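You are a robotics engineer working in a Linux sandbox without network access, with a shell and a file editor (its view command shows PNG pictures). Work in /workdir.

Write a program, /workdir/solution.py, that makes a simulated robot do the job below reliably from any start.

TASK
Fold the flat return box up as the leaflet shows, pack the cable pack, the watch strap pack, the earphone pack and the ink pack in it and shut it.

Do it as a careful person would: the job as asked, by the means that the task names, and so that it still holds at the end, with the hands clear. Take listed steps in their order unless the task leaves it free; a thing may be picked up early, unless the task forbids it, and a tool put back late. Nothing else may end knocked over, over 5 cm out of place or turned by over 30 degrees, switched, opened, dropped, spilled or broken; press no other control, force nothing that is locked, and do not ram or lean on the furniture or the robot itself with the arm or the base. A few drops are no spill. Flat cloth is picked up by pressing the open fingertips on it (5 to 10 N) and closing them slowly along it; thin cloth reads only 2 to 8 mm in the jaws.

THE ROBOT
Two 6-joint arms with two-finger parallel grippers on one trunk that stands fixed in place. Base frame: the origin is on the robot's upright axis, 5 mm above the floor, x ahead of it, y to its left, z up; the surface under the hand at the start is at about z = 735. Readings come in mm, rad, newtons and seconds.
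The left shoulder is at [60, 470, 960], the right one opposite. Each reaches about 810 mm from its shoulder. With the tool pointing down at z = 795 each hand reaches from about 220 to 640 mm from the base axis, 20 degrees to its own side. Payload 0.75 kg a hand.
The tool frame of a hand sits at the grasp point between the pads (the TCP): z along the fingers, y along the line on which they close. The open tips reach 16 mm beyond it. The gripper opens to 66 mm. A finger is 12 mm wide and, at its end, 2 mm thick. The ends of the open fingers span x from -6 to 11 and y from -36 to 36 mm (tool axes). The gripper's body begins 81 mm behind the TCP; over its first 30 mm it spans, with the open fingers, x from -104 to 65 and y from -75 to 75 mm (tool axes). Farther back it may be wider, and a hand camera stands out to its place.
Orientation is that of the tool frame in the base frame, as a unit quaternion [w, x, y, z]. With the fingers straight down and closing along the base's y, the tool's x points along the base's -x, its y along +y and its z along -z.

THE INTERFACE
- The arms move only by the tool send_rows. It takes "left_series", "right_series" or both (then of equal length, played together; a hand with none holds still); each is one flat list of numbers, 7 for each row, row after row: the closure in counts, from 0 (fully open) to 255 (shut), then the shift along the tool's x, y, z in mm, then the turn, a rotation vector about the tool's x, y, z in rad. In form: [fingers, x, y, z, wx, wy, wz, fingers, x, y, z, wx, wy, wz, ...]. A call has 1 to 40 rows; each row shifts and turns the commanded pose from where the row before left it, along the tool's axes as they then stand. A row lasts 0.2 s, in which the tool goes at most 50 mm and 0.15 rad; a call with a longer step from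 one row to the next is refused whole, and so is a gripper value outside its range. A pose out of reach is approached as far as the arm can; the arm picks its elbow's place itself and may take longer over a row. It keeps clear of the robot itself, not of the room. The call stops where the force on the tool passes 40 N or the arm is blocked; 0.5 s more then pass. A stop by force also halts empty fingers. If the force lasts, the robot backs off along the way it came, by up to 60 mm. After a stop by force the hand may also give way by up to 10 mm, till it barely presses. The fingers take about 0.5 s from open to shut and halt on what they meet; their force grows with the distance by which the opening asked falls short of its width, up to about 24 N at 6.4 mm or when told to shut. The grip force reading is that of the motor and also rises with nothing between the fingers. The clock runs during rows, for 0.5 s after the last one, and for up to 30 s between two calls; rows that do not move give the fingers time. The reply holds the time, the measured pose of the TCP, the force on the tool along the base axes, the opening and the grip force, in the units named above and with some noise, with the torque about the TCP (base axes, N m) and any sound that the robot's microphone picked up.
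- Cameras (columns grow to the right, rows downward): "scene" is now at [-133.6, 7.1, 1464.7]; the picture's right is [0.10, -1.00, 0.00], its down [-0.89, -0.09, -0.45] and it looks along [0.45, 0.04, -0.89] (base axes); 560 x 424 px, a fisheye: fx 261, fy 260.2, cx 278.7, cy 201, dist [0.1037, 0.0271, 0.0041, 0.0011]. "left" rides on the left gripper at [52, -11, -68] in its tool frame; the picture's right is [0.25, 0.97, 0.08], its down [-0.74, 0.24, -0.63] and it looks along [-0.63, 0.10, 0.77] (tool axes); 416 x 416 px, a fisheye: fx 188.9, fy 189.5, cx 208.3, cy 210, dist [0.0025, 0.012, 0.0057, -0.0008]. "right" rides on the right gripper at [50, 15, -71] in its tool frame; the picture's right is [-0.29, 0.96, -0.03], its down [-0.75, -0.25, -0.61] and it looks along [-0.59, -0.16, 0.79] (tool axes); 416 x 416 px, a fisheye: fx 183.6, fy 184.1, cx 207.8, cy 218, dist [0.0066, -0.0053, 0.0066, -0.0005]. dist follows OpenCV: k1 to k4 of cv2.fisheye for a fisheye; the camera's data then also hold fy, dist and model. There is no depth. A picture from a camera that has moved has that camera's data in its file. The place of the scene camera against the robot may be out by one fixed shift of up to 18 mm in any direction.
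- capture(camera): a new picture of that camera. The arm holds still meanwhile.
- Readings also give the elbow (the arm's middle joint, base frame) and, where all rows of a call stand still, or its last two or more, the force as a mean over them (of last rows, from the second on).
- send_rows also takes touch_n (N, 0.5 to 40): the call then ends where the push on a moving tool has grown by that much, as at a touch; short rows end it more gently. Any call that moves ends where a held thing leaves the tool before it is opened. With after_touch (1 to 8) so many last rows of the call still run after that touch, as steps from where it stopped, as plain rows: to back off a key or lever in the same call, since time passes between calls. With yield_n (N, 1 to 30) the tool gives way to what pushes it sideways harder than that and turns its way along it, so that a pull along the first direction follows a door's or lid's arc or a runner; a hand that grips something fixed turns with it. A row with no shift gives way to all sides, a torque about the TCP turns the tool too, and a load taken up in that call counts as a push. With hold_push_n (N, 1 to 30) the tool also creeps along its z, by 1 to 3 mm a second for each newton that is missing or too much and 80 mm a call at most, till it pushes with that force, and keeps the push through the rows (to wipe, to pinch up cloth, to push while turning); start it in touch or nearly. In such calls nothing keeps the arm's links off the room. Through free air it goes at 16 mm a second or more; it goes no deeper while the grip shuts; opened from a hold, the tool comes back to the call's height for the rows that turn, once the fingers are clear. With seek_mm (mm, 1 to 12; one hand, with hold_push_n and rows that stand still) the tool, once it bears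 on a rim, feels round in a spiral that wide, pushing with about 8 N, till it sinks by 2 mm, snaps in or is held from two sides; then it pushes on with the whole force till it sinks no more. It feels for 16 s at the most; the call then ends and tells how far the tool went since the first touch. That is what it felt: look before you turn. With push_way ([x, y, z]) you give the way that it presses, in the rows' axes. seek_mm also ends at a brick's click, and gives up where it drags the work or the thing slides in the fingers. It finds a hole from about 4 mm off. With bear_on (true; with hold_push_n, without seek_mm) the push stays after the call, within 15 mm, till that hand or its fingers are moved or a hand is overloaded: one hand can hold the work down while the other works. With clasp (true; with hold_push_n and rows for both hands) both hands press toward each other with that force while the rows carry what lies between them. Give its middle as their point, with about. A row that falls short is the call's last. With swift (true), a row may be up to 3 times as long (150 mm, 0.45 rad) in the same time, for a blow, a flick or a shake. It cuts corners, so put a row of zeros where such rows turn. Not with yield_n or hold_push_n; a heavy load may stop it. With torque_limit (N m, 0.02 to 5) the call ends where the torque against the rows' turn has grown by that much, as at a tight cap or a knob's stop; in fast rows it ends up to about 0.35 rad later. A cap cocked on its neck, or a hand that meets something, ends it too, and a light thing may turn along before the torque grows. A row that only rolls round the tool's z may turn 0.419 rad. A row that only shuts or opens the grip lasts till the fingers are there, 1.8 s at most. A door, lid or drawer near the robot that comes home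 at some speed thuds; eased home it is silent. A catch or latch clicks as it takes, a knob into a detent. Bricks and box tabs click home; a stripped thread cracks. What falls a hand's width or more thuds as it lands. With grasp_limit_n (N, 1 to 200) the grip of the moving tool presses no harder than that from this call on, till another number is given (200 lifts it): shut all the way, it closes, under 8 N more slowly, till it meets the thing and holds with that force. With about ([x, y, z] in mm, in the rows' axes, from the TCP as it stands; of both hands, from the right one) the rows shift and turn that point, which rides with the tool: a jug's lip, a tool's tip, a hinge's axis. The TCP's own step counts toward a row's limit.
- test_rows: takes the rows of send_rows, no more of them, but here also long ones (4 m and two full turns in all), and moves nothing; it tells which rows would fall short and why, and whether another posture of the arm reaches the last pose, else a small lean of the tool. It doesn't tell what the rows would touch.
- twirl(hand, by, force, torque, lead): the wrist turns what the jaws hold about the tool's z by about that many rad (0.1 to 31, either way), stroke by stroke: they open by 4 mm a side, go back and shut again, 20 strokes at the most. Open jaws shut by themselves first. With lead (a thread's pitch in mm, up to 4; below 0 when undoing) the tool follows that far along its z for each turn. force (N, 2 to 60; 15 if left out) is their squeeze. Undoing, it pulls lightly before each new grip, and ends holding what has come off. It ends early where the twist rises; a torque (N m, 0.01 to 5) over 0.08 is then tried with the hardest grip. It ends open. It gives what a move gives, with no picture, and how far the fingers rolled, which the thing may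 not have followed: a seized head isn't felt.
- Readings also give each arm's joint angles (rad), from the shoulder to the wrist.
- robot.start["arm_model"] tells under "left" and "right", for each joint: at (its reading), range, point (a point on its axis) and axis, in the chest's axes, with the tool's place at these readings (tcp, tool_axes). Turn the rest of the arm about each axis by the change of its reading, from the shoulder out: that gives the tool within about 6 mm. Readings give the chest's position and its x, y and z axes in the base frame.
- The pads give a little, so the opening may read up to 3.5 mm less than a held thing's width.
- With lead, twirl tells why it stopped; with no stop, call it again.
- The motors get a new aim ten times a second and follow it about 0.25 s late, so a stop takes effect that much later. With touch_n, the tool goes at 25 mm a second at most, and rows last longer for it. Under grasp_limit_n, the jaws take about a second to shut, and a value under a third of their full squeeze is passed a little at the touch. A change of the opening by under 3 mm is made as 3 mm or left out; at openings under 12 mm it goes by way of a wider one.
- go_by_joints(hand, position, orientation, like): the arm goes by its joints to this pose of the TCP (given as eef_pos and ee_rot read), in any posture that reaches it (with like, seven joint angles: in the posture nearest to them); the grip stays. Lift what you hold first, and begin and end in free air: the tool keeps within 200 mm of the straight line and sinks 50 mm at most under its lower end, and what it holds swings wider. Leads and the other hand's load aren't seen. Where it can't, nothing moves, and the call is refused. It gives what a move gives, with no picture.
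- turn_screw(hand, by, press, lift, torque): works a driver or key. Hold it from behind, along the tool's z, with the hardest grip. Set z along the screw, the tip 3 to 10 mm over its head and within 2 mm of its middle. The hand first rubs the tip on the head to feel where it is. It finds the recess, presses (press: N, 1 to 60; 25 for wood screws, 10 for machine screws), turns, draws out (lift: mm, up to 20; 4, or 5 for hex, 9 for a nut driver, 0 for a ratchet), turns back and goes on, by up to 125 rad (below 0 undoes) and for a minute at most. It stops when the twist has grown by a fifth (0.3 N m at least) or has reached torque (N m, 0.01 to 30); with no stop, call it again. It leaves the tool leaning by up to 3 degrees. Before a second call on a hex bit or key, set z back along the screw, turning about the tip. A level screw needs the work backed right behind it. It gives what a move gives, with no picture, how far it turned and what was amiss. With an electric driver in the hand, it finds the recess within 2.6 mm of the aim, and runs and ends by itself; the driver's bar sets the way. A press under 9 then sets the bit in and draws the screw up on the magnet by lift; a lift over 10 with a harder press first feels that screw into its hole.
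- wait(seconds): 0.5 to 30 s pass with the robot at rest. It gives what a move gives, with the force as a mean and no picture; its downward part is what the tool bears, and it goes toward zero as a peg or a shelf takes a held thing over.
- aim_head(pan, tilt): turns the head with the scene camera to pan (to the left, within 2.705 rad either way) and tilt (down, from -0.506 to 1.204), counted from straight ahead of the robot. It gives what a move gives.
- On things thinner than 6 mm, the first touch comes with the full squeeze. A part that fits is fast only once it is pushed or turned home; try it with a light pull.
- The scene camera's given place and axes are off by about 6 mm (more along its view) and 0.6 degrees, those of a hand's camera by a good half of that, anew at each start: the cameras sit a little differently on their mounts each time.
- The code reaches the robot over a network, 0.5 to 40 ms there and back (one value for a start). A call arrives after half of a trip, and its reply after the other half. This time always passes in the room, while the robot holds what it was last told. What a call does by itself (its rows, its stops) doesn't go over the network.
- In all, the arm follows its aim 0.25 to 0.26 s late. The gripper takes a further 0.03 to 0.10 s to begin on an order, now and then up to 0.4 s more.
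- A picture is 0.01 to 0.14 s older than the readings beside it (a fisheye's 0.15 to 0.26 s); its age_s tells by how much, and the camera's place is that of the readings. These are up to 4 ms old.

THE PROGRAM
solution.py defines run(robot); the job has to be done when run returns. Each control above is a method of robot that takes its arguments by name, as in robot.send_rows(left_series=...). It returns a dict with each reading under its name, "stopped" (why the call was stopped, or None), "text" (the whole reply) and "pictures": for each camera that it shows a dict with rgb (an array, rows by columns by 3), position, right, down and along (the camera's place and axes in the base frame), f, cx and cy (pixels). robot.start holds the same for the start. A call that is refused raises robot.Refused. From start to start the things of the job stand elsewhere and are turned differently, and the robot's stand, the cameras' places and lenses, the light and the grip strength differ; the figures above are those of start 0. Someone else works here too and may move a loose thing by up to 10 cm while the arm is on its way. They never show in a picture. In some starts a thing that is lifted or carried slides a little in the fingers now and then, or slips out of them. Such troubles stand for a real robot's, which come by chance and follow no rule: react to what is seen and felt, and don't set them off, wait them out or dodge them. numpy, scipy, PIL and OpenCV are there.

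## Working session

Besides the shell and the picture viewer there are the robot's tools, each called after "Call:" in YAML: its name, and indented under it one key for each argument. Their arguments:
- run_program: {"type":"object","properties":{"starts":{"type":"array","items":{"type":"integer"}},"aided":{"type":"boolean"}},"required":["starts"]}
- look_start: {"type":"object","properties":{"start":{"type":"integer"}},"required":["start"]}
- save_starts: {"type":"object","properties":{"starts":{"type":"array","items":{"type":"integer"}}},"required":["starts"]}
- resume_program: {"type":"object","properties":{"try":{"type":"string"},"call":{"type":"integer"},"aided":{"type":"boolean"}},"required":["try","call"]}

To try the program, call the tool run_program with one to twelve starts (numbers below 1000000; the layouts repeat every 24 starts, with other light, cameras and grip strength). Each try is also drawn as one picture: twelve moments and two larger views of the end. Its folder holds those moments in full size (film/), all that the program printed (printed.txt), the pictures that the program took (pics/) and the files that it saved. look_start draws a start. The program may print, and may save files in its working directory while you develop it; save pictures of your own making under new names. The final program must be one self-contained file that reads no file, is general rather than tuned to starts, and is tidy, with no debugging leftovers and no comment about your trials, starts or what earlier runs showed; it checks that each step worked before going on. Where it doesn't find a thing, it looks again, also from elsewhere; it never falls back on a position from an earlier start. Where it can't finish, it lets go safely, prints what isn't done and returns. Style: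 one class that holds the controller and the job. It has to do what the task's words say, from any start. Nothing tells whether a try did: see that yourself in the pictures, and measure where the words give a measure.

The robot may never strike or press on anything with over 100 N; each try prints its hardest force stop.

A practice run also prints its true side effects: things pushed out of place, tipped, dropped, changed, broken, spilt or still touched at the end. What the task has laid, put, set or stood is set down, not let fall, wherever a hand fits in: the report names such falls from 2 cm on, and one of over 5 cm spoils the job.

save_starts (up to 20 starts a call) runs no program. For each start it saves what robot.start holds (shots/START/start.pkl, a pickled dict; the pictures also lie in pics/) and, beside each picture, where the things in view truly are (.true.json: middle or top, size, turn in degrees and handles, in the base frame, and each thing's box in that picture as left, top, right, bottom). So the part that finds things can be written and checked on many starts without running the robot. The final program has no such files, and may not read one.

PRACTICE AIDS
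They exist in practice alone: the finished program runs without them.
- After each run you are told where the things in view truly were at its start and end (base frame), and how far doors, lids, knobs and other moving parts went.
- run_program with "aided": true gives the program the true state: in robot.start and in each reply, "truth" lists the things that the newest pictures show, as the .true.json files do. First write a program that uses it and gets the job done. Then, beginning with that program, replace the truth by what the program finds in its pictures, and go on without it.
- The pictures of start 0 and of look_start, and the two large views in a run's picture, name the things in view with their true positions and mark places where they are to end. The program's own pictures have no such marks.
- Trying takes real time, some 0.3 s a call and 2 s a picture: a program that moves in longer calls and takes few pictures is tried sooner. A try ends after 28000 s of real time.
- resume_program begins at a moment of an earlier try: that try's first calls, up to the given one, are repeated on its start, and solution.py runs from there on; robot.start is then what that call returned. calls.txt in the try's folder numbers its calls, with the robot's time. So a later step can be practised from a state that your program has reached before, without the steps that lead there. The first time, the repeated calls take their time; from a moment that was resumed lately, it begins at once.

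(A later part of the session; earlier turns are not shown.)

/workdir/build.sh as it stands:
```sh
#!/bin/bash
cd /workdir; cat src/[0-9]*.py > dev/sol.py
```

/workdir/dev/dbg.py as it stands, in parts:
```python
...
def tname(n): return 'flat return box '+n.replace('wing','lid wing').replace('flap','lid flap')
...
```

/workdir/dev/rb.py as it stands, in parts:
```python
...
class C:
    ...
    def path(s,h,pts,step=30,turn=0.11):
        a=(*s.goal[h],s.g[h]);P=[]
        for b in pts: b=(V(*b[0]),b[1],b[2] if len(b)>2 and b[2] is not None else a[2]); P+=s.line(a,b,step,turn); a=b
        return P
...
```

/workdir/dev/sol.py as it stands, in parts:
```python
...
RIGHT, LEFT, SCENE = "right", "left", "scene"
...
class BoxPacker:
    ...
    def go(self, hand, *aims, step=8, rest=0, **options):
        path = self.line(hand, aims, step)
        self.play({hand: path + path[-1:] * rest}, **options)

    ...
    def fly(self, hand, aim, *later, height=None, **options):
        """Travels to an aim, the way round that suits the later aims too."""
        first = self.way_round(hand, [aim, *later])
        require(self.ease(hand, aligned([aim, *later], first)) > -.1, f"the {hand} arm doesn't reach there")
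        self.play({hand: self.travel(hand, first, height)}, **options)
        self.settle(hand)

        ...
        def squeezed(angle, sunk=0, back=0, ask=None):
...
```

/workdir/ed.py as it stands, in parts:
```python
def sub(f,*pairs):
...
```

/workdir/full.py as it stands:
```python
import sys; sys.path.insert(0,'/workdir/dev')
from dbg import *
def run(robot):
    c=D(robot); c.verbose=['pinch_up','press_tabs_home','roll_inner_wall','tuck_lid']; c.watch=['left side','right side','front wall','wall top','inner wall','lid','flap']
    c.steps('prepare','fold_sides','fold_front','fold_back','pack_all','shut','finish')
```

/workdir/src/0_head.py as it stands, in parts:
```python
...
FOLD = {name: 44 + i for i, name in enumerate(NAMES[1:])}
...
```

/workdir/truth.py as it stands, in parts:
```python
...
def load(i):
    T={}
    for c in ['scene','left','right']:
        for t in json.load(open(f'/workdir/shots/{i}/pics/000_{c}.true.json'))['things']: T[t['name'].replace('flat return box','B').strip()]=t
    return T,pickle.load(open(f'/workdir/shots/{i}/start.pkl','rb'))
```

View /workdir/v/a.png

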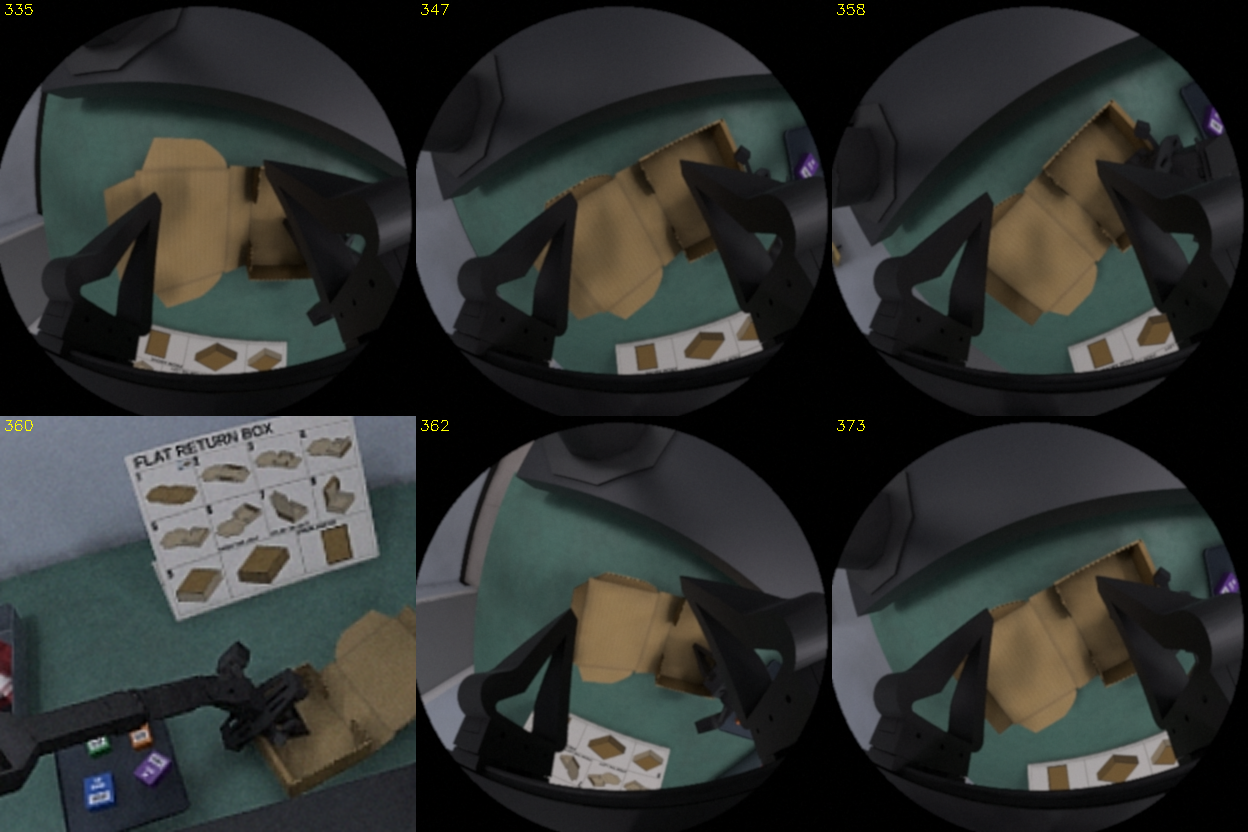

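```bash
cd /workdir && cat > t44.py <<'E'
import sys,pickle,glob,os; sys.path.insert(0,'dev')
from dbg import *
def show(run,n):
    st=pickle.load(open(f'runs/{run}/state_{n}.pkl','rb'))['state']
    u=pickle.load(open(f'runs/{run}/u{n:04d}.pkl','rb')); T=u[2]
    return {k:(round(st[FOLD[k]],1),T.get(tname(k),{}).get('now')) for k in('back wall','lid','flap','right wing','left wing')}
if __name__=='__main__':
    for n in (284,291,303,317,328): print(n,show('172_start192',n))
E
python3 t44.py; grep -n "LID\b\|LID_X\|^FLAP\|flap" src/0_head.py
```

```text
284 {'back wall': (np.float64(36.8), 35.9), 'lid': (np.float64(0.1), 0.0), 'flap': (np.float64(-0.3), None), 'right wing': (np.float64(0.2), 0.3), 'left wing': (np.float64(-0.0), None)}
291 {'back wall': (np.float64(38.4), 35.9), 'lid': (np.float64(0.2), None), 'flap': (np.float64(-0.3), 0.3), 'right wing': (np.float64(0.3), 0.3), 'left wing': (np.float64(0.0), None)}
303 {'back wall': (np.float64(37.3), 33.9), 'lid': (np.float64(0.1), 0.1), 'flap': (np.float64(-0.3), None), 'right wing': (np.float64(70.3), 66.0), 'left wing': (np.float64(0.0), None)}
317 {'back wall': (np.float64(36.5), 24.7), 'lid': (np.float64(0.0), -2.6), 'flap': (np.float64(-0.3), None), 'right wing': (np.float64(91.5), 66.0), 'left wing': (np.float64(-0.0), None)}
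328 {'back wall': (np.float64(29.4), 24.8), 'lid': (np.float64(-6.2), -2.5), 'flap': (np.float64(-0.3), None), 'right wing': (np.float64(91.5), 66.0), 'left wing': (np.float64(-2.1), None)}
36:SIDE_X, WALL_Y, EAR_Y, LID_X = 86.5, 69.0, 65.6, 82.2
37:WALL, WALL_TOP, LID = 45.2, 6.5, 127.8
53:        "flap": ("lid", (0, 242), (0, 1), whole([(77.5, 242), (65.3, 279)])),
99:# Its outer corner has a place in the box frame, within the room that the lid's wings and flap leave.
```

```bash
cd /workdir && cat src/0_head.py; cat src/2_sight.py
```

```text
"""Folds the flat return box, puts the four packs in it and shuts it.

Lengths are mm, forces N, joint angles rad and all other angles degrees.
The box frame lies under the middle of the base: x to the right side, y to the lid, z up.
"""
import re
from collections import namedtuple
from contextlib import suppress
from itertools import product

import cv2
import numpy as np
from scipy.ndimage import map_coordinates
from scipy.spatial.transform import Rotation

RIGHT, LEFT, SCENE = "right", "left", "scene"
HANDS = (RIGHT, LEFT)
MIRROR = {RIGHT: 1, LEFT: -1}
EX, EY, UP = np.eye(3)
ZERO = np.zeros(3)

# The gripper: fingertips beyond the TCP, widest opening, and points of its body from the fingertips.
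TIP, WIDE = 16.0, 66.0
BODY = np.array([(0, 0, 0), (0, 0, -50), (-104, 20, -105), (-104, -20, -105), (70, 0, -90),
                 (0, 75, -97), (0, -75, -97), (0, 0, -150), (0, 0, -216)], float)
CAMERA = np.array([50, 0, -87.0])
JOINTS = [0, 1, 3, 4, 5, 6]
STIFFNESS = np.array([70, 320, 227, 25, 130, 10.0])  # N m / rad
FRICTION = np.array([2.5, 9.5, 9.5, 5, 3, 3.5]) / 1000  # rad by which a joint trails its command

# What a hand is to do: the point between its fingertips, its axes, its opening and its push.
Aim = namedtuple("Aim", "tip axes gap force", defaults=(ZERO,))
Panel = namedtuple("Panel", "parent hinge out outline")

CARD = 3.0
SIDE_X, WALL_Y, EAR_Y, LID_X = 86.5, 69.0, 65.6, 82.2
WALL, WALL_TOP, LID = 45.2, 6.5, 127.8


def cut_blank():
    """The panels of the flat blank, each after the panel that it is hinged on."""
    def whole(half):
        return half + [(-x, y) for x, y in half[::-1]]

    panels = {
        "base": (None, (0, 0), (0, 1), whole([(86.5, -69), (86.5, 69)])),
        "front wall": ("base", (0, -69), (0, -1), whole([(87.7, -114.2), (87.7, -69)])),
        "wall top": ("front wall", (0, -114.2), (0, -1), whole([(83.5, -120.7), (83.5, -114.2)])),
        "inner wall": ("wall top", (0, -120.7), (0, -1), whole(
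            [(31, -165.3), (33, -168.3), (62, -168.3), (64, -165.3), (80.5, -165.3), (83.2, -120.7)])),
        "back wall": ("base", (0, 69), (0, 1), whole([(86.5, 69), (86.5, 114.2)])),
        "lid": ("back wall", (0, 114.2), (0, 1), whole([(82.2, 114.2), (82.2, 242)])),
        "flap": ("lid", (0, 242), (0, 1), whole([(77.5, 242), (65.3, 279)])),
    }
    pairs = {
        "side": ("base", (86.5, 0), (1, 0), [(86.5, -65.6), (131.5, -65.6), (131.5, 65.6), (86.5, 65.6)]),
        "front ear": ("side", (110, -65.6), (0, -1),
                      [(89.3, -65.6), (89.3, -125.4), (120.3, -125.4), (129.6, -106), (129.7, -65.6)]),
        "back ear": ("side", (110, 65.6), (0, 1),
                     [(129.7, 65.6), (129.6, 98.5), (120.3, 118.3), (89.3, 118.3), (89.3, 65.6)]),
        "wing": ("lid", (82.2, 180), (1, 0), [(82.2, 120), (90, 123), (97, 127.5), (103, 134),
                                              (111.3, 146), (119, 161), (119, 221), (82.2, 235.5)]),
    }
    for name, (parent, hinge, out, outline) in pairs.items():
        for side, sign in MIRROR.items():
            flip = np.array([sign, 1])
            panels[f"{side} {name}"] = (f"{side} side" if parent == "side" else parent,
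                                        hinge * flip, out * flip, (outline * flip)[::sign])
    return {name: Panel(parent, np.r_[hinge, CARD / 2], np.r_[out, 0.0], np.array(outline, float))
            for name, (parent, hinge, out, outline) in panels.items()}


PANELS = cut_blank()
NAMES = list(PANELS)
FRONT, SPRUNG_BACK = ("front wall", "wall top", "inner wall"), (52, 38, 71)

# The estimate that all pictures refine. For an arm: joint offsets, shift and tilt of its base,
# shift and turn of its camera. Then the scene camera's shift and turn, the box and its folds.
SLOTS = {RIGHT: slice(0, 17), LEFT: slice(17, 34), SCENE: slice(34, 40)}
BOX_X, BOX_Y, BOX_Z, BOX_YAW = range(40, 44)
FOLD = {name: 44 + i for i, name in enumerate(NAMES[1:])}
ARM_DOUBT = [.03, .02, .02, .06, .04, .06, 5, 5, 2, .008, .008, 2.5, 2.5, 2.5, .004, .004, .004]
FIRST_DOUBT = 2 * ARM_DOUBT + [10] * 3 + [.008] * 3 + [30, 30, 15, 10] + [.2] * len(FOLD)
DRIFT = {BOX_X: 8, BOX_Y: 8, BOX_YAW: 3}

# Places in the base frame: the middle of the right arm's part of the table, where the hands wait,
# and where the box is put (x, y, yaw) so that the arms reach the part that is folded next.
TABLE, TABLE_Z = (400, -260), 738
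PARKED = {RIGHT: (340, -470, 960), LEFT: (300, 270, 960)}
TURNING_SITE, SIDE_SITE, FRONT_SITE = (345, -300, -10), (430, -300, -10), (365, -305, 10)
LATCH_SITE, BACK_SITE = (340, -190, -95), (322, -148, -168)
FREE_TABLE, RELAY = ((165, -520, 0), (630, 20, 2000)), (330, 0)
SURE_TABLE = 285  # the table's near edge lies short of this x

TRAY, TRAY_HEIGHT, TRAY_FLOOR = (183, 245), 12, 4
PACK_HEIGHT, GRIP_HEIGHT, HOVER = 18, 8, 68

# A pack's colour is log(red / green) and log(green / blue), counted from grey; GREY is counted from the card.
# Its outer corner has a place in the box frame, within the room that the lid's wings and flap leave.
Pack = namedtuple("Pack", "name colour size corner")
GREY, ROOM = (-.15, -.27), (71, 52)
PACKS = (Pack("cable pack", (-.9, .6), (36, 67), (-62, 46)),
         Pack("watch strap pack", (.5, .9), (32, 71), (66, -42)),
         Pack("earphone pack", (-.5, -.55), (42, 52), (65, 46)),
         Pack("ink pack", (.37, -.68), (38, 53), (-65, -42)))


def vec(*values):
    return np.array(values, float)


def norm(v):
    return np.linalg.norm(v, axis=-1)


def unit(v):
    return v / (norm(v)[..., None] + 1e-12)


def sin(angle):
    return np.sin(np.radians(angle))


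def cos(angle):
    return np.cos(np.radians(angle))


def bearing(x, y):
    return np.degrees(np.arctan2(y, x))


def wrap(angle, period=360):
    return (angle + period / 2) % period - period / 2


def rotation(vector):
    return cv2.Rodrigues(np.asarray(vector, float))[0]


def rotation_vector(matrix):
    return Rotation.from_matrix(matrix).as_rotvec()


def turn(axis, angle):
    return rotation(axis * np.radians(angle))


def tool(along, closing):
    """Tool axes from the way that the fingers point and the line on which they close."""
    z = unit(along)
    y = unit(closing - z * (z @ closing))
    return np.c_[np.cross(y, z), y, z]


def leaning(closing, lean=ZERO):
    """Tool axes with the fingers down and the gripper leaning along `lean` by its length in degrees."""
    return tool(-unit(lean) * sin(norm(lean)) - UP * cos(norm(lean)), closing)


def flipped(aim):
    return aim._replace(axes=aim.axes * (-1, -1, 1))


def aligned(aims, last):
    """The aims, each with the gripper the same way round as in the one before."""
    result = []
    for aim in aims:
        last = aim if np.sum((aim.axes * last.axes)[:, :2]) > 0 else flipped(aim)
        result.append(last)
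    return result


def rising(angle, out=EY):
    return out * cos(angle) + UP * sin(angle)


def beyond(out, *links):
    """The end of a chain of panels (length, angle to the table) on the front or the back of the base."""
    return out * WALL_Y + CARD / 2 * UP + sum(length * rising(angle, out) for length, angle in links)


def lid_point(wall, lid, reach, inward=0):
    return beyond(EY, (WALL, wall), (reach, wall + lid), (inward, wall + lid + 90))


def grid(reach, step):
    """Level points around the origin, as an image."""
    ticks = np.arange(-reach, reach + 1, step, dtype=float)
    return np.stack(np.meshgrid(ticks, ticks, [0.], indexing="ij"), -1)[:, :, 0]


def project(picture, points):
    """Pixels of points that are given in the axes of a fisheye camera."""
    radius = np.hypot(points[..., 0], points[..., 1]) + 1e-9
    angle = np.arctan2(radius, points[..., 2])
    scale = angle * np.polyval([*picture["dist"][::-1], 1], angle ** 2) / radius
    return points[..., :2] * scale[..., None] * (picture["f"], picture["fy"]) + (picture["cx"], picture["cy"])


def sample(image, pixels):
    return map_coordinates(image, [pixels[..., 1], pixels[..., 0]], order=1)


def climb(score, start, spreads):
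    """Searches some slots of a vector for the best score near its start, in ever smaller strides."""
    values, best = start, score(start)
    for stride in (2, 1, .5, .25):
        for _ in range(6):
            before = best
            for slot, spread in spreads.items():
                for sign in (1, -1):
                    trial = values.copy()
                    trial[slot] += sign * stride * spread
                    value = score(trial) - sum(((trial[k] - start[k]) / spreads[k]) ** 2 for k in spreads)
                    if value > best:
                        values, best = trial, value
                        break
            if best == before:
                break
    return values


def border(block, margin=0, along=(-.4, -.3, -.2, -.1, 0, .1, .2, .3, .4)):
    """Points along the four sides of a level rectangle (x, y, z, yaw, width, length)."""
    points = vec(*[turn(UP, side) @ (.5, part, 0) for side in (0, 90, 180, 270) for part in along])
    return block[:3] + points * (block[4] + 2 * margin, block[5] + 2 * margin, 0) @ turn(UP, block[3]).T


def find_rectangle(level, places, size, margin):
    """The rectangle of about some size around which a map falls off most, and by how much on each side."""
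    def cells(block, out):
        return (border(block, out) - places[0, 0])[:, 1::-1] / step

    def drops(block, out):
        return (sample(level, cells(block, -out)) - sample(level, cells(block, out))).reshape(4, -1).mean(1)

    def stretched(change):
        ahead, behind = change[:2], change[2:4]
        return block + np.r_[turn(UP, block[3])[:, :2] @ (ahead - behind) / 2, change[4], ahead + behind]

    step = norm(places[0, 1] - places[0, 0])
    half = int((norm(size) / 2 + 2.5 * margin) / step)
    found = []
    for yaw, larger in product(range(0, 180, 5), (-.25, 1.25)):
        block = vec(*places[half, half], yaw, *np.add(size, larger * margin))
        kernel = np.zeros((2 * half + 1, 2 * half + 1))
        for sign in (1, -1):
            np.add.at(kernel.T, tuple(np.int32(cells(block, -sign * margin) + .5).T), sign)
        fit = cv2.filter2D(level, -1, kernel)[half:-half, half:-half]
        found.append((fit.max(), vec(*places[half:-half, half:-half].reshape(-1, 3)[fit.argmax()], *block[3:])))
    block = max(found, key=lambda pair: pair[0])[1]
    for out in (.65 * margin, .35 * margin):
        block = stretched(climb(lambda trial: 150 * drops(stretched(trial), out).mean(), np.zeros(5),
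                                dict(enumerate(4 * [.8 * margin] + [3]))))
    return block, drops(block, margin / 2)


def require(condition, complaint):
    if not condition:
        raise RuntimeError(complaint)


class BoxPacker:
    """The controller of both arms, what the cameras know of the box, and the job."""

    def __init__(self, robot):
        self.robot = robot
        self.reply = robot.start
        self.state = np.zeros(len(FIRST_DOUBT))
        self.state[BOX_Z] = TABLE_Z
        self.doubt = np.diag(np.square(FIRST_DOUBT))
        self.troubles = RuntimeError, robot.Refused
        self.hues, self.faces, self.heard, self.tray = {}, {}, "", None
        self.measure_arms()
        self.trace_outlines()
        self.lead = {hand: np.zeros((2, 6)) for hand in HANDS}
        self.way = {hand: np.zeros(6) for hand in HANDS}
        self.wanted = {hand: self.joints(hand) for hand in HANDS}
        self.driven = dict(self.wanted)
        self.aim = {hand: Aim(*self.pose(hand), WIDE) for hand in HANDS}
        self.command = {hand: self.reading(hand) for hand in HANDS}
    # ---------------------------------------------------------------- the box in the pictures

    def trace_outlines(self):
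        """Points along each panel's edges, their outward normals, and a map of the flat blank."""
        points, normals, owners, inner = [], [], [], []
        self.flat = np.zeros((len(NAMES), 1200, 600), np.uint8)
        for index, panel in enumerate(PANELS.values()):
            cv2.fillPoly(self.flat[index], [np.int32(np.round((panel.outline + (150, 300)) * 2))], 1)
            for a, b in zip(panel.outline, np.roll(panel.outline, -1, 0)):
                count = int(norm(b - a) / 5) + 1
                points += [vec(*(a + (b - a) * k / count), 0) for k in range(count)]
                normals += [unit(vec(b[1] - a[1], a[0] - b[0], 0))] * count
                owners += [index] * count
                inner += [k > 0 for k in range(count)]
        self.edge, self.outward, self.owner, self.mid_edge = map(np.array, (points, normals, owners, inner))
        self.moved_by = np.eye(len(NAMES), dtype=bool)
        for index, name in enumerate(NAMES[1:], 1):
            self.moved_by[index] |= self.moved_by[NAMES.index(PANELS[name].parent)]

    @staticmethod
    def frames(state):
        """For each panel, the turn and shift that take it from the flat blank to where it is."""
        turns, shifts = [turn(UP, state[BOX_YAW])], [state[BOX_X:BOX_YAW]]
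        for name, slot in FOLD.items():
            parent, hinge, out, _ = PANELS[name]
            fold, index = turn(vec(out[1], -out[0], 0), state[slot]), NAMES.index(parent)
            turns.append(turns[index] @ fold)
            shifts.append(shifts[index] + turns[index] @ (hinge - fold @ hinge))
        return np.array(turns), np.array(shifts)

    def outline(self, state, offset):
        turns, shifts = self.frames(state)
        return np.einsum("nij,nj->ni", turns[self.owner], self.edge + offset) + shifts[self.owner]

    def box_height(self):
        return self.outline(self.state, CARD * UP)[:, 2].max() - self.state[BOX_Z]

    def capture(self, camera):
        """A picture, with its pixels sorted into card, table and neither."""
        picture = dict(self.call("capture", camera=camera)["pictures"][camera], camera=camera)
        left, _, right = np.linalg.svd(np.c_[picture["right"], picture["down"], picture["along"]])
        picture["mount"] = np.array(picture["position"]), left @ right
        if camera != SCENE:
            picture["joints"] = self.joints(camera)
            tip, axes = self.chain(camera, picture["joints"])[:2]
            picture["mount"] = axes.T @ (picture["position"] - tip), axes.T @ left @ right
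        return self.sort_pixels(picture)

    def sort_pixels(self, picture):
        """Card is warmer than the table; a camera's first picture of the flat blank shows by how much."""
        red, green, blue = cv2.split(cv2.GaussianBlur(picture["rgb"].astype(np.float32), (0, 0), .7) + 3)
        warmth, yellow = np.log(red / green), np.log(green / blue)
        if picture["camera"] not in self.hues:
            pixels = self.pixels(picture, self.origin() + grid(220, 8), self.state)
            warm, gold, light = (sample(image, pixels) for image in (warmth, yellow, green))
            lit = light > .6 * np.percentile(light, 90)
            card = warm > np.percentile(warm[lit], (8, 92)) @ (.2, .8)
            table = warm < np.percentile(warm[lit], (8, 92)) @ (.7, .3)
< truncated lines 340-405 >
...ints - place)[:, None] / picture["f"]
        keep = self.mid_edge & (unit(points - place) @ axes[:, 2] > .35)
        for clearance in (.7 + 0 * pixel_size, 3 * pixel_size):
            keep[keep] = ~self.hidden(place, (points + across * clearance)[keep], state)
        points, across = points[keep], across[keep]
        pixels = project(picture, (points - place) @ axes)
        along = project(picture, (points + np.cross(across, unit(points - place)) - place) @ axes) - pixels
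        ways = unit(along[:, ::-1] * (1, -1))
        scale = np.sum((project(picture, (points + across - place) @ axes) - pixels) * ways, 1)[:, None]
        return self.owner[keep], points, pixels, ways * np.sign(scale), across * np.abs(scale)

    @staticmethod
    def find_edges(picture, pixels, ways, reach):
        """How far out from each pixel card gives way to table, and where it does so at all."""
        offsets = np.arange(-reach - 2.5, reach + 2.6, .5)
        lines = pixels[:, None] + offsets[:, None] * ways[:, None]
        card, table, level = (sample(picture[kind], lines) for kind in ("card", "table", "tableness"))
        rise = (level[:, 7:-3] - level[:, 3:-7]) * (card[:, :-10] > .5) * (table[:, 10:] > .5)
        best = np.argmax(rise / (1 + (offsets[5:-5] / reach) ** 2), 1)
        rows = np.arange(len(pixels))
        weights = np.diff(level[rows[:, None], best[:, None] + np.arange(11)]).clip(1e-4) ** 2
        return offsets[best] + weights @ (np.arange(10) / 2 + .25) / weights.sum(1), rise[rows, best] > .12

    def sightings(self, picture, state, reach):
        """Misses of the silhouette in pixels, and their slopes by the state and by the camera's pose."""
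        owners, points, pixels, ways, slopes = self.contour(picture, state)
        misses, found = self.find_edges(picture, pixels, ways, reach)
        owners, points, slopes = owners[found], points[found], slopes[found]
        place, axes = self.camera(picture, state)
        by_camera = -np.c_[slopes, np.cross(points - place, slopes)]
        by_state = np.zeros((len(points), len(state)))
        for slot in range(len(state))[SLOTS[picture["camera"]]]:
            new_place, new_axes = self.camera(picture, state + 1e-5 * np.eye(len(state))[slot])
            by_state[:, slot] = by_camera @ np.r_[new_place - place, rotation_vector(new_axes @ axes.T)] / 1e-5
        by_state[:, BOX_X:BOX_YAW] = slopes
        for index, (panel, axes, shift) in enumerate(zip(PANELS.values(), *self.frames(state))):
            axis = axes @ np.cross(panel.out, UP) if panel.parent else UP
            swing = np.cross(points - shift - axes @ panel.hinge, slopes) @ np.radians(axis)
            by_state[:, BOX_YAW + index] = swing * self.moved_by[owners, index]
        return misses[found], by_state, by_camera * [.3, .3, .3, .0015, .0015, .0015]

    def refine(self, pictures, state):
        """An iterated Kalman update by the silhouette's edges; each picture's pose may be off a little."""
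        size, extra = len(state), 6 * len(pictures)
        prior = np.eye(size + extra)
        prior[:size, :size] = np.linalg.inv(self.doubt)
        for reach in (12, 8, 5, 3, 3):
            misses, slopes = [], []
            for index, picture in enumerate(pictures):
                miss, by_state, by_pose = self.sightings(picture, state, reach)
                misses.append(miss)
                slopes.append(np.c_[by_state, np.kron(np.eye(len(pictures))[index], by_pose)])
            misses, slopes = np.concatenate(misses), np.concatenate(slopes)
            pull = prior @ np.r_[self.state - state, np.zeros(extra)]
            step = np.zeros(size + extra)
            for tolerance in .5 + .4 * reach * .65 ** np.arange(9):
                weighted = slopes.T / (1 + ((misses - slopes @ step) / tolerance) ** 2) ** 2 / .8 ** 2
                step = np.linalg.solve(prior + weighted @ slopes, pull + weighted @ misses)
            state = state + step[:size]
        return state, np.linalg.inv(prior + weighted @ slopes)[:size, :size]

    def agreement(self, pictures, state):
        """How many points of the silhouette the pictures confirm, and how many they contradict."""
        confirmed = contradicted = 0
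        for picture in pictures:
            pixels, ways = self.contour(picture, state)[2:4]
            misses, found = self.find_edges(picture, pixels, ways, 3)
            confirmed += np.sum(found & (np.abs(misses) < 1.5))
            inside, outside = (sample(picture["evidence"], pixels + out * ways) for out in (-3, 3))
            covered = sample(np.float32(self.silhouette(picture, state)), pixels - 5 * ways) > .9
            contradicted += np.sum(covered & (inside < -.5) | (outside > .5))
        return confirmed, contradicted

    def search(self, picture):
        """The place and turn, anywhere on the table, at which the box fits a picture best."""
        places = vec(*TABLE, self.state[BOX_Z]) + grid(520, 5)
        evidence = sample(picture["evidence"], self.pixels(picture, places, self.state))
        around = self.pixels(picture, self.origin() + grid(320, 5), self.state)
        found = []
        for yaw in range(-268, 92, 4):
            state = self.state.copy()
            state[BOX_YAW] = yaw
            shadow = sample(np.float32(self.silhouette(picture, state)), around)
            fit = cv2.filter2D(evidence, -1, shadow, borderType=cv2.BORDER_CONSTANT)
            state[BOX_X:BOX_YAW] = places.reshape(-1, 3)[fit.argmax()]
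            found.append((fit.max(), state))
        return max(found, key=lambda pair: pair[0])[1]

    def update(self, pictures, guesses, spreads):
        """Fits the estimate to pictures from some guesses, and keeps the best fit if the pictures bear it out.

        Two angles of a panel can give the same silhouette, so the one nearer to what is expected is preferred.
        """
        fits = [self.refine(pictures, climb(lambda trial: self.overlap(pictures, trial), guess, spreads)) for guess in guesses]
        scores = np.dot([self.agreement(pictures, state) for state, _ in fits], (1, -3))
        best = np.argmax(scores - [.3 * np.abs(state - self.state)[BOX_YAW + 1:].sum() for state, _ in fits])
        if scores[best] >= 25:
            self.state, self.doubt = fits[best]
        return scores[best] >= 25

    def viewpoint(self, station, heading, pitch, bank=0):
        """The aim that puts a hand's camera at a station; at a pitch of 45 its free view is straight down."""
        ahead, left = vec(cos(heading), sin(heading), 0), vec(-sin(heading), cos(heading), 0)
        axes = leaning(left, ahead * pitch + left * bank)
        return Aim(station - axes @ CAMERA, axes, WIDE)

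    def within_reach(self, hand, point, radius):
        out = (point - self.shoulder[hand]) * (1, 1, 0)
        return point - unit(out) * max(0, norm(out) - radius)

    def overlook(self, hand, target, distance):
        """Moves a hand, as little as may be, to where its camera looks down on a target."""
        def score(aim):
            return min(.12, self.ease(hand, [aim])) - .02 * norm(self.inverse(hand, aim) - self.wanted[hand])

        stations = {heading: target + distance * vec(-.3 * cos(heading), -.3 * sin(heading), 1) for heading in range(0, 360, 15)}
        aims = [self.viewpoint(self.within_reach(hand, station, 560), heading, 25) for heading, station in stations.items()]
        self.play({hand: self.travel(hand, max(aims, key=score))})

    def find_box(self):
        self.call("aim_head", pan=-.3, tilt=1.0)
        self.park(*HANDS)
        self.state[BOX_X:BOX_Z] = TABLE
        for _ in range(3):
            picture = self.capture(SCENE)
            self.state = self.search(picture)
            if self.update([picture], [self.state], DRIFT):
                return
        raise RuntimeError("the flat box isn't to be seen")

    def calibrate(self, hand):
        """Finds an arm's errors from pictures of the flat blank in many postures."""
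        under = self.within_reach(hand, self.place(20 * EY), 430 if hand == RIGHT else 520)
        outline = self.outline(self.state, ZERO)
        aims = []
        for heading in range(0, 360, 10):
            station = under + (215 + 25 * cos(13 * heading)) * UP
            aim = self.viewpoint(station, heading, 18 + 20 * sin(11 * heading), 22 * cos(7 * heading))
            in_view = unit(outline - station) @ aim.axes @ vec(-sin(45), 0, cos(45)) > cos(48)
            if in_view.mean() > .5 and self.ease(hand, [aim]) > .07:
                aims.append(aim)
        require(len(aims) >= 4, f"the {hand} camera gets no view of the box")
        aims.sort(key=lambda aim: self.inverse(hand, aim)[5])
        fitted = 0
        for index in np.unique(np.linspace(0, len(aims) - 1, 10).round().astype(int)):
            self.play({hand: self.travel(hand, aims[index])})
            fitted += self.update([self.capture(hand)], [self.state], DRIFT)
        require(fitted >= 4, f"the {hand} camera doesn't find the box")
        self.park(hand)
        self.update([self.capture(SCENE)], [self.state], {})

    def scan(self, pictures, state, names):
        """The state with each of some folds at the angle, of all that it can have, that fits best."""
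        state = climb(lambda trial: self.overlap(pictures, trial), state, DRIFT)
        for slot in [FOLD[name] for name in names if name != "wall top"]:
            trials = [state + change * np.eye(len(state))[slot] for change in range(-136, 137, 8)
                      if -50 < state[slot] + change < 125]
            state = max(trials, key=lambda trial: self.overlap(pictures, trial) - norm(trial - state) / 8)
        return state

    def glance(self, *cameras):
        """Finds the box's place anew without moving a hand."""
        for slot, spread in DRIFT.items():
            self.doubt[slot, slot] += spread ** 2
        return self.update([self.capture(camera) for camera in cameras], [self.state], DRIFT)

    def survey(self, folds=(), focus=ZERO):
        """Finds the box and its folds anew; `folds` holds the angles expected of those just worked on."""
        spreads, before = dict(DRIFT), self.state.copy()
        for name, angle in dict(folds).items():
            self.state[FOLD[name]], spreads[FOLD[name]] = angle, 2 if name == "wall top" else 12
        self.doubt[BOX_YAW + 1:] = self.doubt[:, BOX_YAW + 1:] = 0
        for slot in (*DRIFT, *FOLD.values()):
            self.doubt[slot, slot] += spreads.get(slot, .8 if abs(self.state[slot]) > 5 else .3) ** 2
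        for attempt in range(3):
            self.overlook(RIGHT, self.place(focus), 150 + max(45, self.box_height()) + 60 * attempt)
            pictures = [self.capture(RIGHT)]
            guesses = [self.state, before, self.scan(pictures, self.state, folds)] if folds else [self.state]
            if self.update(pictures, guesses, spreads):
                return
            self.park(RIGHT)
            pictures.append(self.capture(SCENE))
            spreads.update({slot: 12 for slot in FOLD.values() if attempt})
            for slot in spreads:
                self.doubt[slot, slot] += 30 ** 2
            guesses = [self.scan(pictures, guess, FOLD if attempt else folds) for guess in (self.state, self.search(pictures[1]))]
            if self.update(pictures, guesses, spreads):
                return
        raise RuntimeError("the box isn't to be made out")

    # ---------------------------------------------------------------- the tray and the packs in the pictures

    def find_tray(self):
        """The rectangle along which the table darkens most, how clear each side is, and the picture."""
        self.park(*HANDS)
        picture = self.capture(SCENE)
        places = vec(400, 60, self.state[BOX_Z] + TRAY_HEIGHT / 2) + grid(420, 3)[32:-32]
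        shade = sample((.9 - picture["light"].clip(.63, .9)) / .27, self.pixels(picture, places, self.state))
        tray, drops = find_rectangle(shade, places, TRAY if self.tray is None else self.tray[4:], 12)
        require(drops.mean() > .3, "the tray isn't to be seen")
        return tray, drops, picture

    def footprint(self, picture, pack, around, reach):
        """The rectangle near a place that shows a pack's colour at its foot and at its top, and how clear it is."""
        def fitted(width, height):
            levels = [cv2.morphologyEx(sample(share, self.pixels(picture, places + z * UP, self.state)),
                                       cv2.MORPH_CLOSE, label) for z in (10, CARD + height)]
            block, drops = find_rectangle(np.minimum(*levels), places, (width, pack.size[1]), 4)
            return block, np.sort(drops)[:2].mean()

        colour = np.dstack([picture["warmth"], picture["yellow"]]) - GREY
        along, across = colour @ unit(vec(*pack.colour)), colour @ unit(vec(-pack.colour[1], pack.colour[0]))
        bright = picture["light"] * np.exp(np.maximum(colour[..., 0], -colour[..., 1]).clip(0))
        share = ((along - .5 * np.abs(across)) / norm(pack.colour)).clip(0, 1) * bright.clip(0, 1)
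        places = vec(*around[:2], self.state[BOX_Z]) + grid(reach + 50, 1.5)
        label = cv2.getStructuringElement(cv2.MORPH_ELLIPSE, (37, 37))
        flat, on_edge = fitted(pack.size[0], PACK_HEIGHT), fitted(PACK_HEIGHT, pack.size[0])
        slender = on_edge[0][4] < PACK_HEIGHT + 6 and on_edge[0][5] > .8 * pack.size[1]
        return on_edge if slender and on_edge[1] > max(.1, 1.2 * flat[1]) else flat

    def recognise(self, picture, pack, around, reach):
        """Like `footprint`, but where glare washes the colour out, by the print seen on the pack before."""
        def marks(places):
            pixels = self.pixels(picture, places + 18 * UP, self.state)
            top = np.dstack([sample(layer, pixels) for layer in layers])
            top = cv2.GaussianBlur(top, (0, 0), 1) - cv2.GaussianBlur(top, (0, 0), 4)
            top[::2] += .01  # a blank area would match anything
            return top

        layers = .8 * np.log(picture["light"], dtype=np.float32), picture["warmth"], picture["yellow"]
        block, clearness = self.footprint(picture, pack, around, reach)
        best, face, size = self.faces.get(pack, (.2, None, None))
        if clearness > best:
            x, y = np.int32(32.5 - block[4:] / 3)
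            self.faces[pack] = clearness, marks(block[:3] + grid(45, 1.5) @ turn(UP, block[3]).T)[x:-x, y:-y], block[4:]
        if clearness > .2 or face is None:
            return block, clearness
        found = []
        for yaw in range(0, 360, 5):
            places = vec(*around[:2], block[2]) + grid(reach + 40, 1.5) @ turn(UP, yaw).T
            _, fit, _, (y, x) = cv2.minMaxLoc(cv2.matchTemplate(marks(places), face, cv2.TM_CCOEFF_NORMED))
            found.append((fit, vec(*places[x + len(face) // 2, y + face.shape[1] // 2], yaw, *size)))
        fit, match = max(found, key=lambda pair: pair[0])
        return (match, .15) if fit > .7 else (block, clearness)
```

```bash
cd /workdir && cat > t45.py <<'E'
from t44 import *
import re
rows=[]
for d in sorted(glob.glob('runs/1[4-7][0-9]_start*')):
    run=d[5:]; out=[]
    for f in sorted(glob.glob(d+'/state_*.pkl'),key=lambda f:int(re.findall(r'\d+',f)[-1])):
        n=int(re.findall(r'\d+',f)[-1])
        if not os.path.exists(f'{d}/u{n:04d}.pkl'): continue
        s=show(run,n)
        if 20<s['back wall'][0]<50 and s['flap'][0]<20 and s['back wall'][1] is not None:
            out.append('%.1f'%(s['back wall'][0]-s['back wall'][1]))
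            rows.append(s['back wall'][0]-s['back wall'][1])
    if out and max(abs(float(x)) for x in out)>2: print(run,*out)
print(len(rows),np.percentile(rows,[0,1,5,25,50,75,95,99,100]))
E
python3 t45.py
```

```text
Traceback (most recent call last):
  File "/workdir/t45.py", line 9, in <module>
    s=show(run,n)
  File "/workdir/t44.py", line 4, in show
    st=pickle.load(open(f'runs/{run}/state_{n}.pkl','rb'))['state']
       ~~~~~~~~~~~~~~~~~~~~~~~~~~~~~~~~~~~~~~~~~~~~~~~~~~~^^^^^^^^^
KeyError: 'state'
```

```bash
cd /workdir && sed -i "s/        s=show(run,n)/        try: s=show(run,n)\n        except KeyError: continue/" t45.py && python3 t45.py
```

```text
147_start140 -3.1 0.9 -2.0
154_start163 -2.1 1.0
163_start179 0.4 1.4 2.1 1.0 1.2 0.3
172_start192 0.9 2.5 3.4 11.8 4.6 -4.3 -6.8 1.9 0.9 2.0
181 [-6.8 -3.3 -1.2 -0.1  0.3  0.6  1.4  3.6 11.8]
```

```bash
cd /workdir && cat > e1.py <<'E'
import sys; sys.path.insert(0,'/workdir')
from ed import sub
sub(3,"""self.fly(RIGHT, squeezed(30, 8, 85), *forth)
            self.go(RIGHT, squeezed(30, 8), step=15)""","""self.fly(RIGHT, squeezed(30, 20, 85), *forth)
            self.go(RIGHT, squeezed(30, 14), step=15)""")
E
python3 e1.py && ./build.sh && cp full.py solution.py && cat src/4_packing.py src/5_job.py
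```

```text
    # ---------------------------------------------------------------- the tray

    def move_tray(self, goal, tolerance, packs=()):
        """The left hand slides the tray by its rim, clear of the packs on it, until its middle is at a goal."""
        tried = []
        for attempt in range(4):
            tray, drops, picture = self.find_tray()
            shift = vec(*goal[:2], tray[2]) - tray[:3]
            if norm(shift) < tolerance + 6 * attempt and abs(wrap(goal[3] - tray[3], 180)) < 20:
                return
            require(attempt < 3, "the tray can't be moved")
            taken = np.vstack([tray[:3], *tried] + [border(self.footprint(picture, pack, tray, 140)[0]) for pack in packs])
            swing = turn(UP, np.clip(wrap(goal[3] - tray[3], 180), -40, 40))
            options = []
            for point, side in zip(border(tray, -4), np.repeat(range(4), 9)):
                across = turn(UP, tray[3] + 90 * side) @ EX
                grasp = Aim(vec(*point[:2], self.state[BOX_Z] + TRAY_FLOOR + 2), leaning(across), 30 if packs else 50)
                aims = [grasp, Aim(tray[:3] + shift + swing @ (grasp.tip - tray[:3]), swing @ grasp.axes, 0)]
                ease = min(.08, self.ease(LEFT, aligned(aims, self.way_round(LEFT, aims))))
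                lever = norm(np.cross(point - tray[:3], unit(shift)))
                options.append((min(32, norm(taken - point).min()) + 50 * min(.4, drops[side]) + 300 * ease - .12 * lever, aims))
            grasp, end = max(options, key=lambda option: option[0])[1]
            tried.append(grasp.tip)
            self.fly(LEFT, grasp._replace(tip=grasp.tip + 22 * UP), end)
            self.go(LEFT, grasp, step=6, pressing=True)
            if self.grip(LEFT, 0) > .8:
                self.go(LEFT, end, step=10, holding=.8, pressing=True)
            self.let_go(LEFT)

    def make_room(self):
        """Slides the tray out of the box's way, to where the left hand reaches all of it."""
        tray = self.tray = self.find_tray()[0]
        corners = border(tray, 0, (-.5,))
        shift = vec(min(0, max(325 - tray[0], 470 - corners[:, 0].max())), max(0, RELAY[1] + 42 - corners[:, 1].min()))
        if shift[1] > 5 or norm(corners[:, :2] - self.shoulder[LEFT][:2]).max() > 615:
            self.move_tray(tray + np.r_[shift, np.zeros(4)], 8, PACKS)

    def tray_clearance(self):
        """By how much the box is clear of the place where the tray stood."""
        return border(self.tray, 0, (-.5,))[:, 1].min() - self.outline(self.state, ZERO)[:, 1].max()

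    def push_box_away(self):
        """The open fingers steer the shut box away from the table's edge and from the tray's old place."""
        def pushing(angle, ahead):
            swing = turn(UP, angle)
            return self.at(pivot + swing @ (vec(0, ahead - WALL_Y - 8, 22) - pivot), swing @ leaning(EX), WIDE)

        pivot, bend = -220 * EX, np.clip(wrap(-123 - self.state[BOX_YAW]), 0, 60)
        straight = 50 - min(40, bend)
        aims = [pushing(0, -20), *(pushing(angle, 0) for angle in np.linspace(0, bend, 10)), pushing(bend, straight)]
        self.fly(RIGHT, *aims)
        self.go(RIGHT, *aims, pushing(bend, straight - 15))
        self.state[BOX_X:BOX_YAW] = self.place(pivot + turn(UP, bend) @ (straight * EY - pivot))
        self.state[BOX_YAW] += bend

    # ---------------------------------------------------------------- packing

    def over(self, hand, block, height, gap):
        """The aim with the fingers across a pack's width; it leans where it is far out or close to the trunk."""
        back = (self.shoulder[hand] - block[:3]) * (1, 1, 0)
        lean = np.clip((norm(back) - 575) / 3.5, 0, 20) * unit(back) + np.clip((270 - block[0]) / 1.6, 0, 35) * EX
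        return Aim(block[:3] + height * UP, leaning(turn(UP, block[3]) @ EX, lean), gap)

    def picker(self, block):
        """The hand that is to take a pack from where it lies, with the other hand out of its way."""
        hand, other = HANDS if norm(block[:2] - self.shoulder[RIGHT][:2]) < 560 else HANDS[::-1]
        self.park(other)
        return hand

    def seek(self, pack, around, from_afar):
        if from_afar:
            self.park(*HANDS)
            return self.footprint(self.capture(SCENE), pack, around, 260)[0]
        hand = self.picker(around)
        self.overlook(hand, vec(*around[:2], self.state[BOX_Z]), 260)
        return self.recognise(self.capture(hand), pack, around, 200)[0]

    def hover(self, pack, guess):
        """Brings a hand squarely over a pack, and tells the hand and the pack's footprint."""
        block = guess
        for attempt in range(4):
            for _ in range(3):
                hand = self.picker(block)
                near = norm(self.aim[hand].tip[:2] - block[:2]) < 100
                self.fly(hand, self.over(hand, block, HOVER, WIDE), height=HOVER if near or hand == LEFT else None)
                last, (block, clearness) = block, self.recognise(self.capture(hand), pack, block, 110)
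                if clearness < .05:
                    break
                if clearness > .09 and norm(block[:2] - last[:2]) < 10 and abs(wrap(block[3] - last[3], 180)) < 15:
                    return hand, block
            block = self.seek(pack, guess, attempt % 2 == 0)
        raise RuntimeError(f"the {pack.name} isn't to be seen")

    def berth(self, pack, block):
        middle = pack.corner - np.sign(pack.corner) * (block[5], max(block[4], pack.size[0] - 5)) / 2
        return vec(*self.place(vec(*middle, CARD)), self.state[BOX_YAW] + 90, *block[4:])

    def lies_well(self, pack, block, leeway):
        """Whether a pack is near enough to its berth; the first two have to leave room for the others."""
        miss = block - self.berth(pack, block)
        outward = (miss[:3] @ self.heading())[:2] * np.sign(pack.corner)
        inward = -outward - (4.5 if pack in PACKS[:2] else 11)
        return max(*inward, *(outward + np.abs(pack.corner) - ROOM), abs(wrap(miss[3], 180)) / 2 - 4) < leeway

    def make_way(self, block):
        """Draws the box away from a pack that has fallen so close beside it that no finger fits between."""
        point = (block[:3] - self.origin()) @ self.heading() * (1, 1, 0)
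        away = point.clip((-SIDE_X, -WALL_Y, 0), (SIDE_X, np.inf, 0)) - point
        if 0 < norm(away) < block[4] / 2 + 30:
            wall = max(vec((87, 0, 25), (-87, 0, 25)), key=lambda wall: norm(wall - point))
            self.carry((*self.place(40 * unit(away))[:2], self.state[BOX_YAW]), wall)
            return True
        return False

    def take(self, hand, block, room):
        """Grips a pack lightly, and tells its width."""
        self.fly(hand, self.over(hand, block, 32, block[4] + room), height=32)
        self.go(hand, self.over(hand, block, GRIP_HEIGHT, block[4] + room), step=6)
        require(self.pose(hand)[0][2] < block[2] + GRIP_HEIGHT + 5, "a finger is blocked")
        width = self.grip(hand, 0, grasp_limit_n=8)
        require(abs(width - block[4]) < 8, "it isn't in the fingers")
        return width

    def set_down(self, hand, goal, width):
        self.fly(hand, self.over(hand, goal, GRIP_HEIGHT + 8, 0), height=HOVER if hand == RIGHT else 38, holding=width - 6)
        self.go(hand, self.over(hand, goal, GRIP_HEIGHT, 0), step=3, holding=width - 6)
        self.grip(hand, width + 7)
        self.go(hand, self.over(hand, goal, HOVER, width + 7), step=12, grasp_limit_n=200)

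    def stow(self, pack, block):
        """Only the right hand reaches into the box, so the left hand passes it the packs that lie too far.

        A pack that has fallen is set down anew even if it seems to lie well.
        """
        fallen = False
        for attempt in range(10):
            hand, block = self.hover(pack, block)
            if self.lies_well(pack, block, attempt / 2) and (not fallen or attempt > 6):
                return block
            if hand == RIGHT and self.make_way(block):
                continue
            goal = self.berth(pack, block) if hand == RIGHT else vec(*RELAY, block[2] - TRAY_FLOOR, 90, *block[4:])
            try:
                width, fallen = self.take(hand, block, (14, 10, 20)[attempt % 3]), True
                self.set_down(hand, goal, width)
                block, fallen = vec(*goal[:2], block[2], *goal[3:]), False
            except self.troubles as trouble:
                print(f"{pack.name}: {trouble}")
                self.let_go(hand)
                lost_at = self.pose(hand)[0]
                if hand == RIGHT:
                    self.survey()
                block = self.seek(pack, lost_at, False)
        raise RuntimeError(f"the {pack.name} can't be put in the box")

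    def pack_all(self):
        for pack in PACKS:
            block = self.seek(pack, vec(*RELAY) + (30, 120), True)
            self.survey()
            self.stow(pack, block)

    # ---------------------------------------------------------------- the lid

    def tuck_lid(self):
        """The right hand spans back wall and lid and lowers the lid, while the left guides the flap in."""
        def pushing(wall, lid, reach, clear):
            return self.at(lid_point(wall, lid, reach, -clear), leaning(EY, 55 * EY), WIDE, -1)

        def spanning(lid):
            heel = vec(0, WALL_Y + CARD / 2, 38)
            point = min((lid_point(90, lid, reach, -CARD / 2) for reach in np.arange(40, 70, .25)),
                        key=lambda point: abs(norm(point - heel) - WIDE))
            return point, leaning(EY, bearing(heel[1] - point[1], point[2] - heel[2]) * EY), WIDE

        def guiding(lid, flap, clear=2.5):
            return beyond(EY, (WALL, 90), (LID, 90 + lid), (25, 90 + lid + flap), (clear, lid + flap)), guide, 0

        def steer(**paths):
            """Plays both hands' paths, and then makes up for most of what the card has pushed them off by."""
            self.play({hand: [self.at(point + lack[hand], axes, gap, -1) for point, axes, gap in path]
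                       for hand, path in paths.items()})
            for hand, path in paths.items():
                lack[hand] = np.clip(lack[hand] + .7 * (path[-1][0] - self.fingertip(hand, -EY)), -15, 15)
            y, z = (self.fingertip(RIGHT, -EY) - lid_point(90, 90, 0, -CARD / 2))[1:]
            return bearing(z, -y)

        self.park(RIGHT)
        stop = vec(0, -72, 38)
        guide, lack = self.lean_away(stop, 55), dict.fromkeys(HANDS, ZERO)
        self.fly(LEFT, self.at(stop - 15 * EY, guide), height=70)
        self.go(LEFT, self.at(stop, guide))
        low = min(39, self.fold("back wall") + 3)
        raising = [pushing(low, 0, 110, 16), pushing(60, 0, 100, 6), pushing(75, 0, 70, 4),
                   pushing(85, 5, 48, 4), pushing(90, 38, 50, 3)]
        self.fly(RIGHT, pushing(low - 3, 0, 135, 27), *raising, self.at(*spanning(90), -1), height=220)
        self.go(RIGHT, *raising, step=6)
        steer(right=[spanning(lid) for lid in range(42, 67, 3)])
        for _ in range(3):
            angle = steer(right=[spanning(66)])
        self.go(LEFT, *[self.at(vec(0, -100, z), guide) for z in (42, 80)], self.at(*guiding(angle, 62, 12)))
        self.settle(LEFT)
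        steer(left=[guiding(angle, 62, 8)] + [guiding(angle, flap) for flap in range(62, 111, 8)], right=[spanning(66)])
        for lids in ((66,), (68, 70, 72), (73, 75, 77)):
            steer(left=[guiding(lid, 109) for lid in lids], right=list(map(spanning, lids)))
        brink = vec(0, -59, 53), guide, 0
        tucked = any(steer(left=[brink], right=[spanning(79), spanning(82)]) > 80 for _ in range(3))
        self.go(LEFT, self.at(vec(0, -90, 58), guide))
        require(tucked, "the flap doesn't go in")
        require(steer(right=list(map(spanning, (85, 88, 89, 89)))) > 83, "the lid is blocked")
        self.go(LEFT, *[self.at(vec(0, -48, z), guide) for z in (72, 49)])  # else the lid may spring up as it is let go
        self.settle(LEFT)
        self.go(RIGHT, self.shifted(RIGHT, 20 * UP), step=2.5)

    def press_shut(self):
        """Presses the lid's edge and the double wall beside it flush."""
        def pressed(height, push=0):
            return self.at(vec(0, -64, height), leaning(EX), WIDE, force=-push * UP)

        self.fly(RIGHT, pressed(60))
        self.go(RIGHT, pressed(49), pressed(48, 26), step=4, rest=10, pressing=True)
        self.go(RIGHT, pressed(49), pressed(60))

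    def shut(self):
        def tuck(attempt):
            try:
                self.tuck_lid()
            finally:
                self.expect(("back wall", "lid"), (50, 40))
                self.park(LEFT)

        self.park(LEFT)
        self.survey()
        self.bend("lid", 82, 91, tuck, others={"back wall": 88, "flap": 88}, focus=130 * EY)
        self.press_shut()

    # ---------------------------------------------------------------- the job

    def prepare(self):
        self.find_box()
        for hand in HANDS:
            self.calibrate(hand)
        self.make_room()
        self.park(LEFT)
        self.survey()

    def finish(self):
        for _ in range(3):
            self.push_box_away()
            self.survey()
            if self.outline(self.state, ZERO)[:, 0].min() > SURE_TABLE and self.tray_clearance() > 10:
                break
        self.press_shut()
        self.move_tray(self.tray, 22)
        self.survey({"lid": 91}, 130 * EY)
        self.park(*HANDS)
        require(self.fold("lid") > 80, "the lid has come open")

    def withdraw(self):
        for hand in HANDS:
            with suppress(*self.troubles):
                self.let_go(hand)
        with suppress(*self.troubles):
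            if self.tray is not None and self.tray_clearance() > 0:
                self.move_tray(self.tray, 22, PACKS)
        with suppress(*self.troubles):
            self.park(*HANDS)

    def work(self):
        """Takes the steps in the leaflet's order; if one fails for good, tells which are left."""
        steps = [("finding the box", self.prepare), ("folding the sides", self.fold_sides),
                 ("folding the front", self.fold_front), ("folding the back and the lid", self.fold_back),
                 ("packing", self.pack_all), ("shutting the lid", self.shut), ("tidying up", self.finish)]
        for index, (_, step) in enumerate(steps):
            try:
                step()
            except self.troubles as trouble:
                self.withdraw()
                print(f"Stopped because {trouble}. Not done:", ", ".join(name for name, _ in steps[index:]))
                return
        print("The box is folded, packed and shut.")


def run(robot):
    BoxPacker(robot).work()
```

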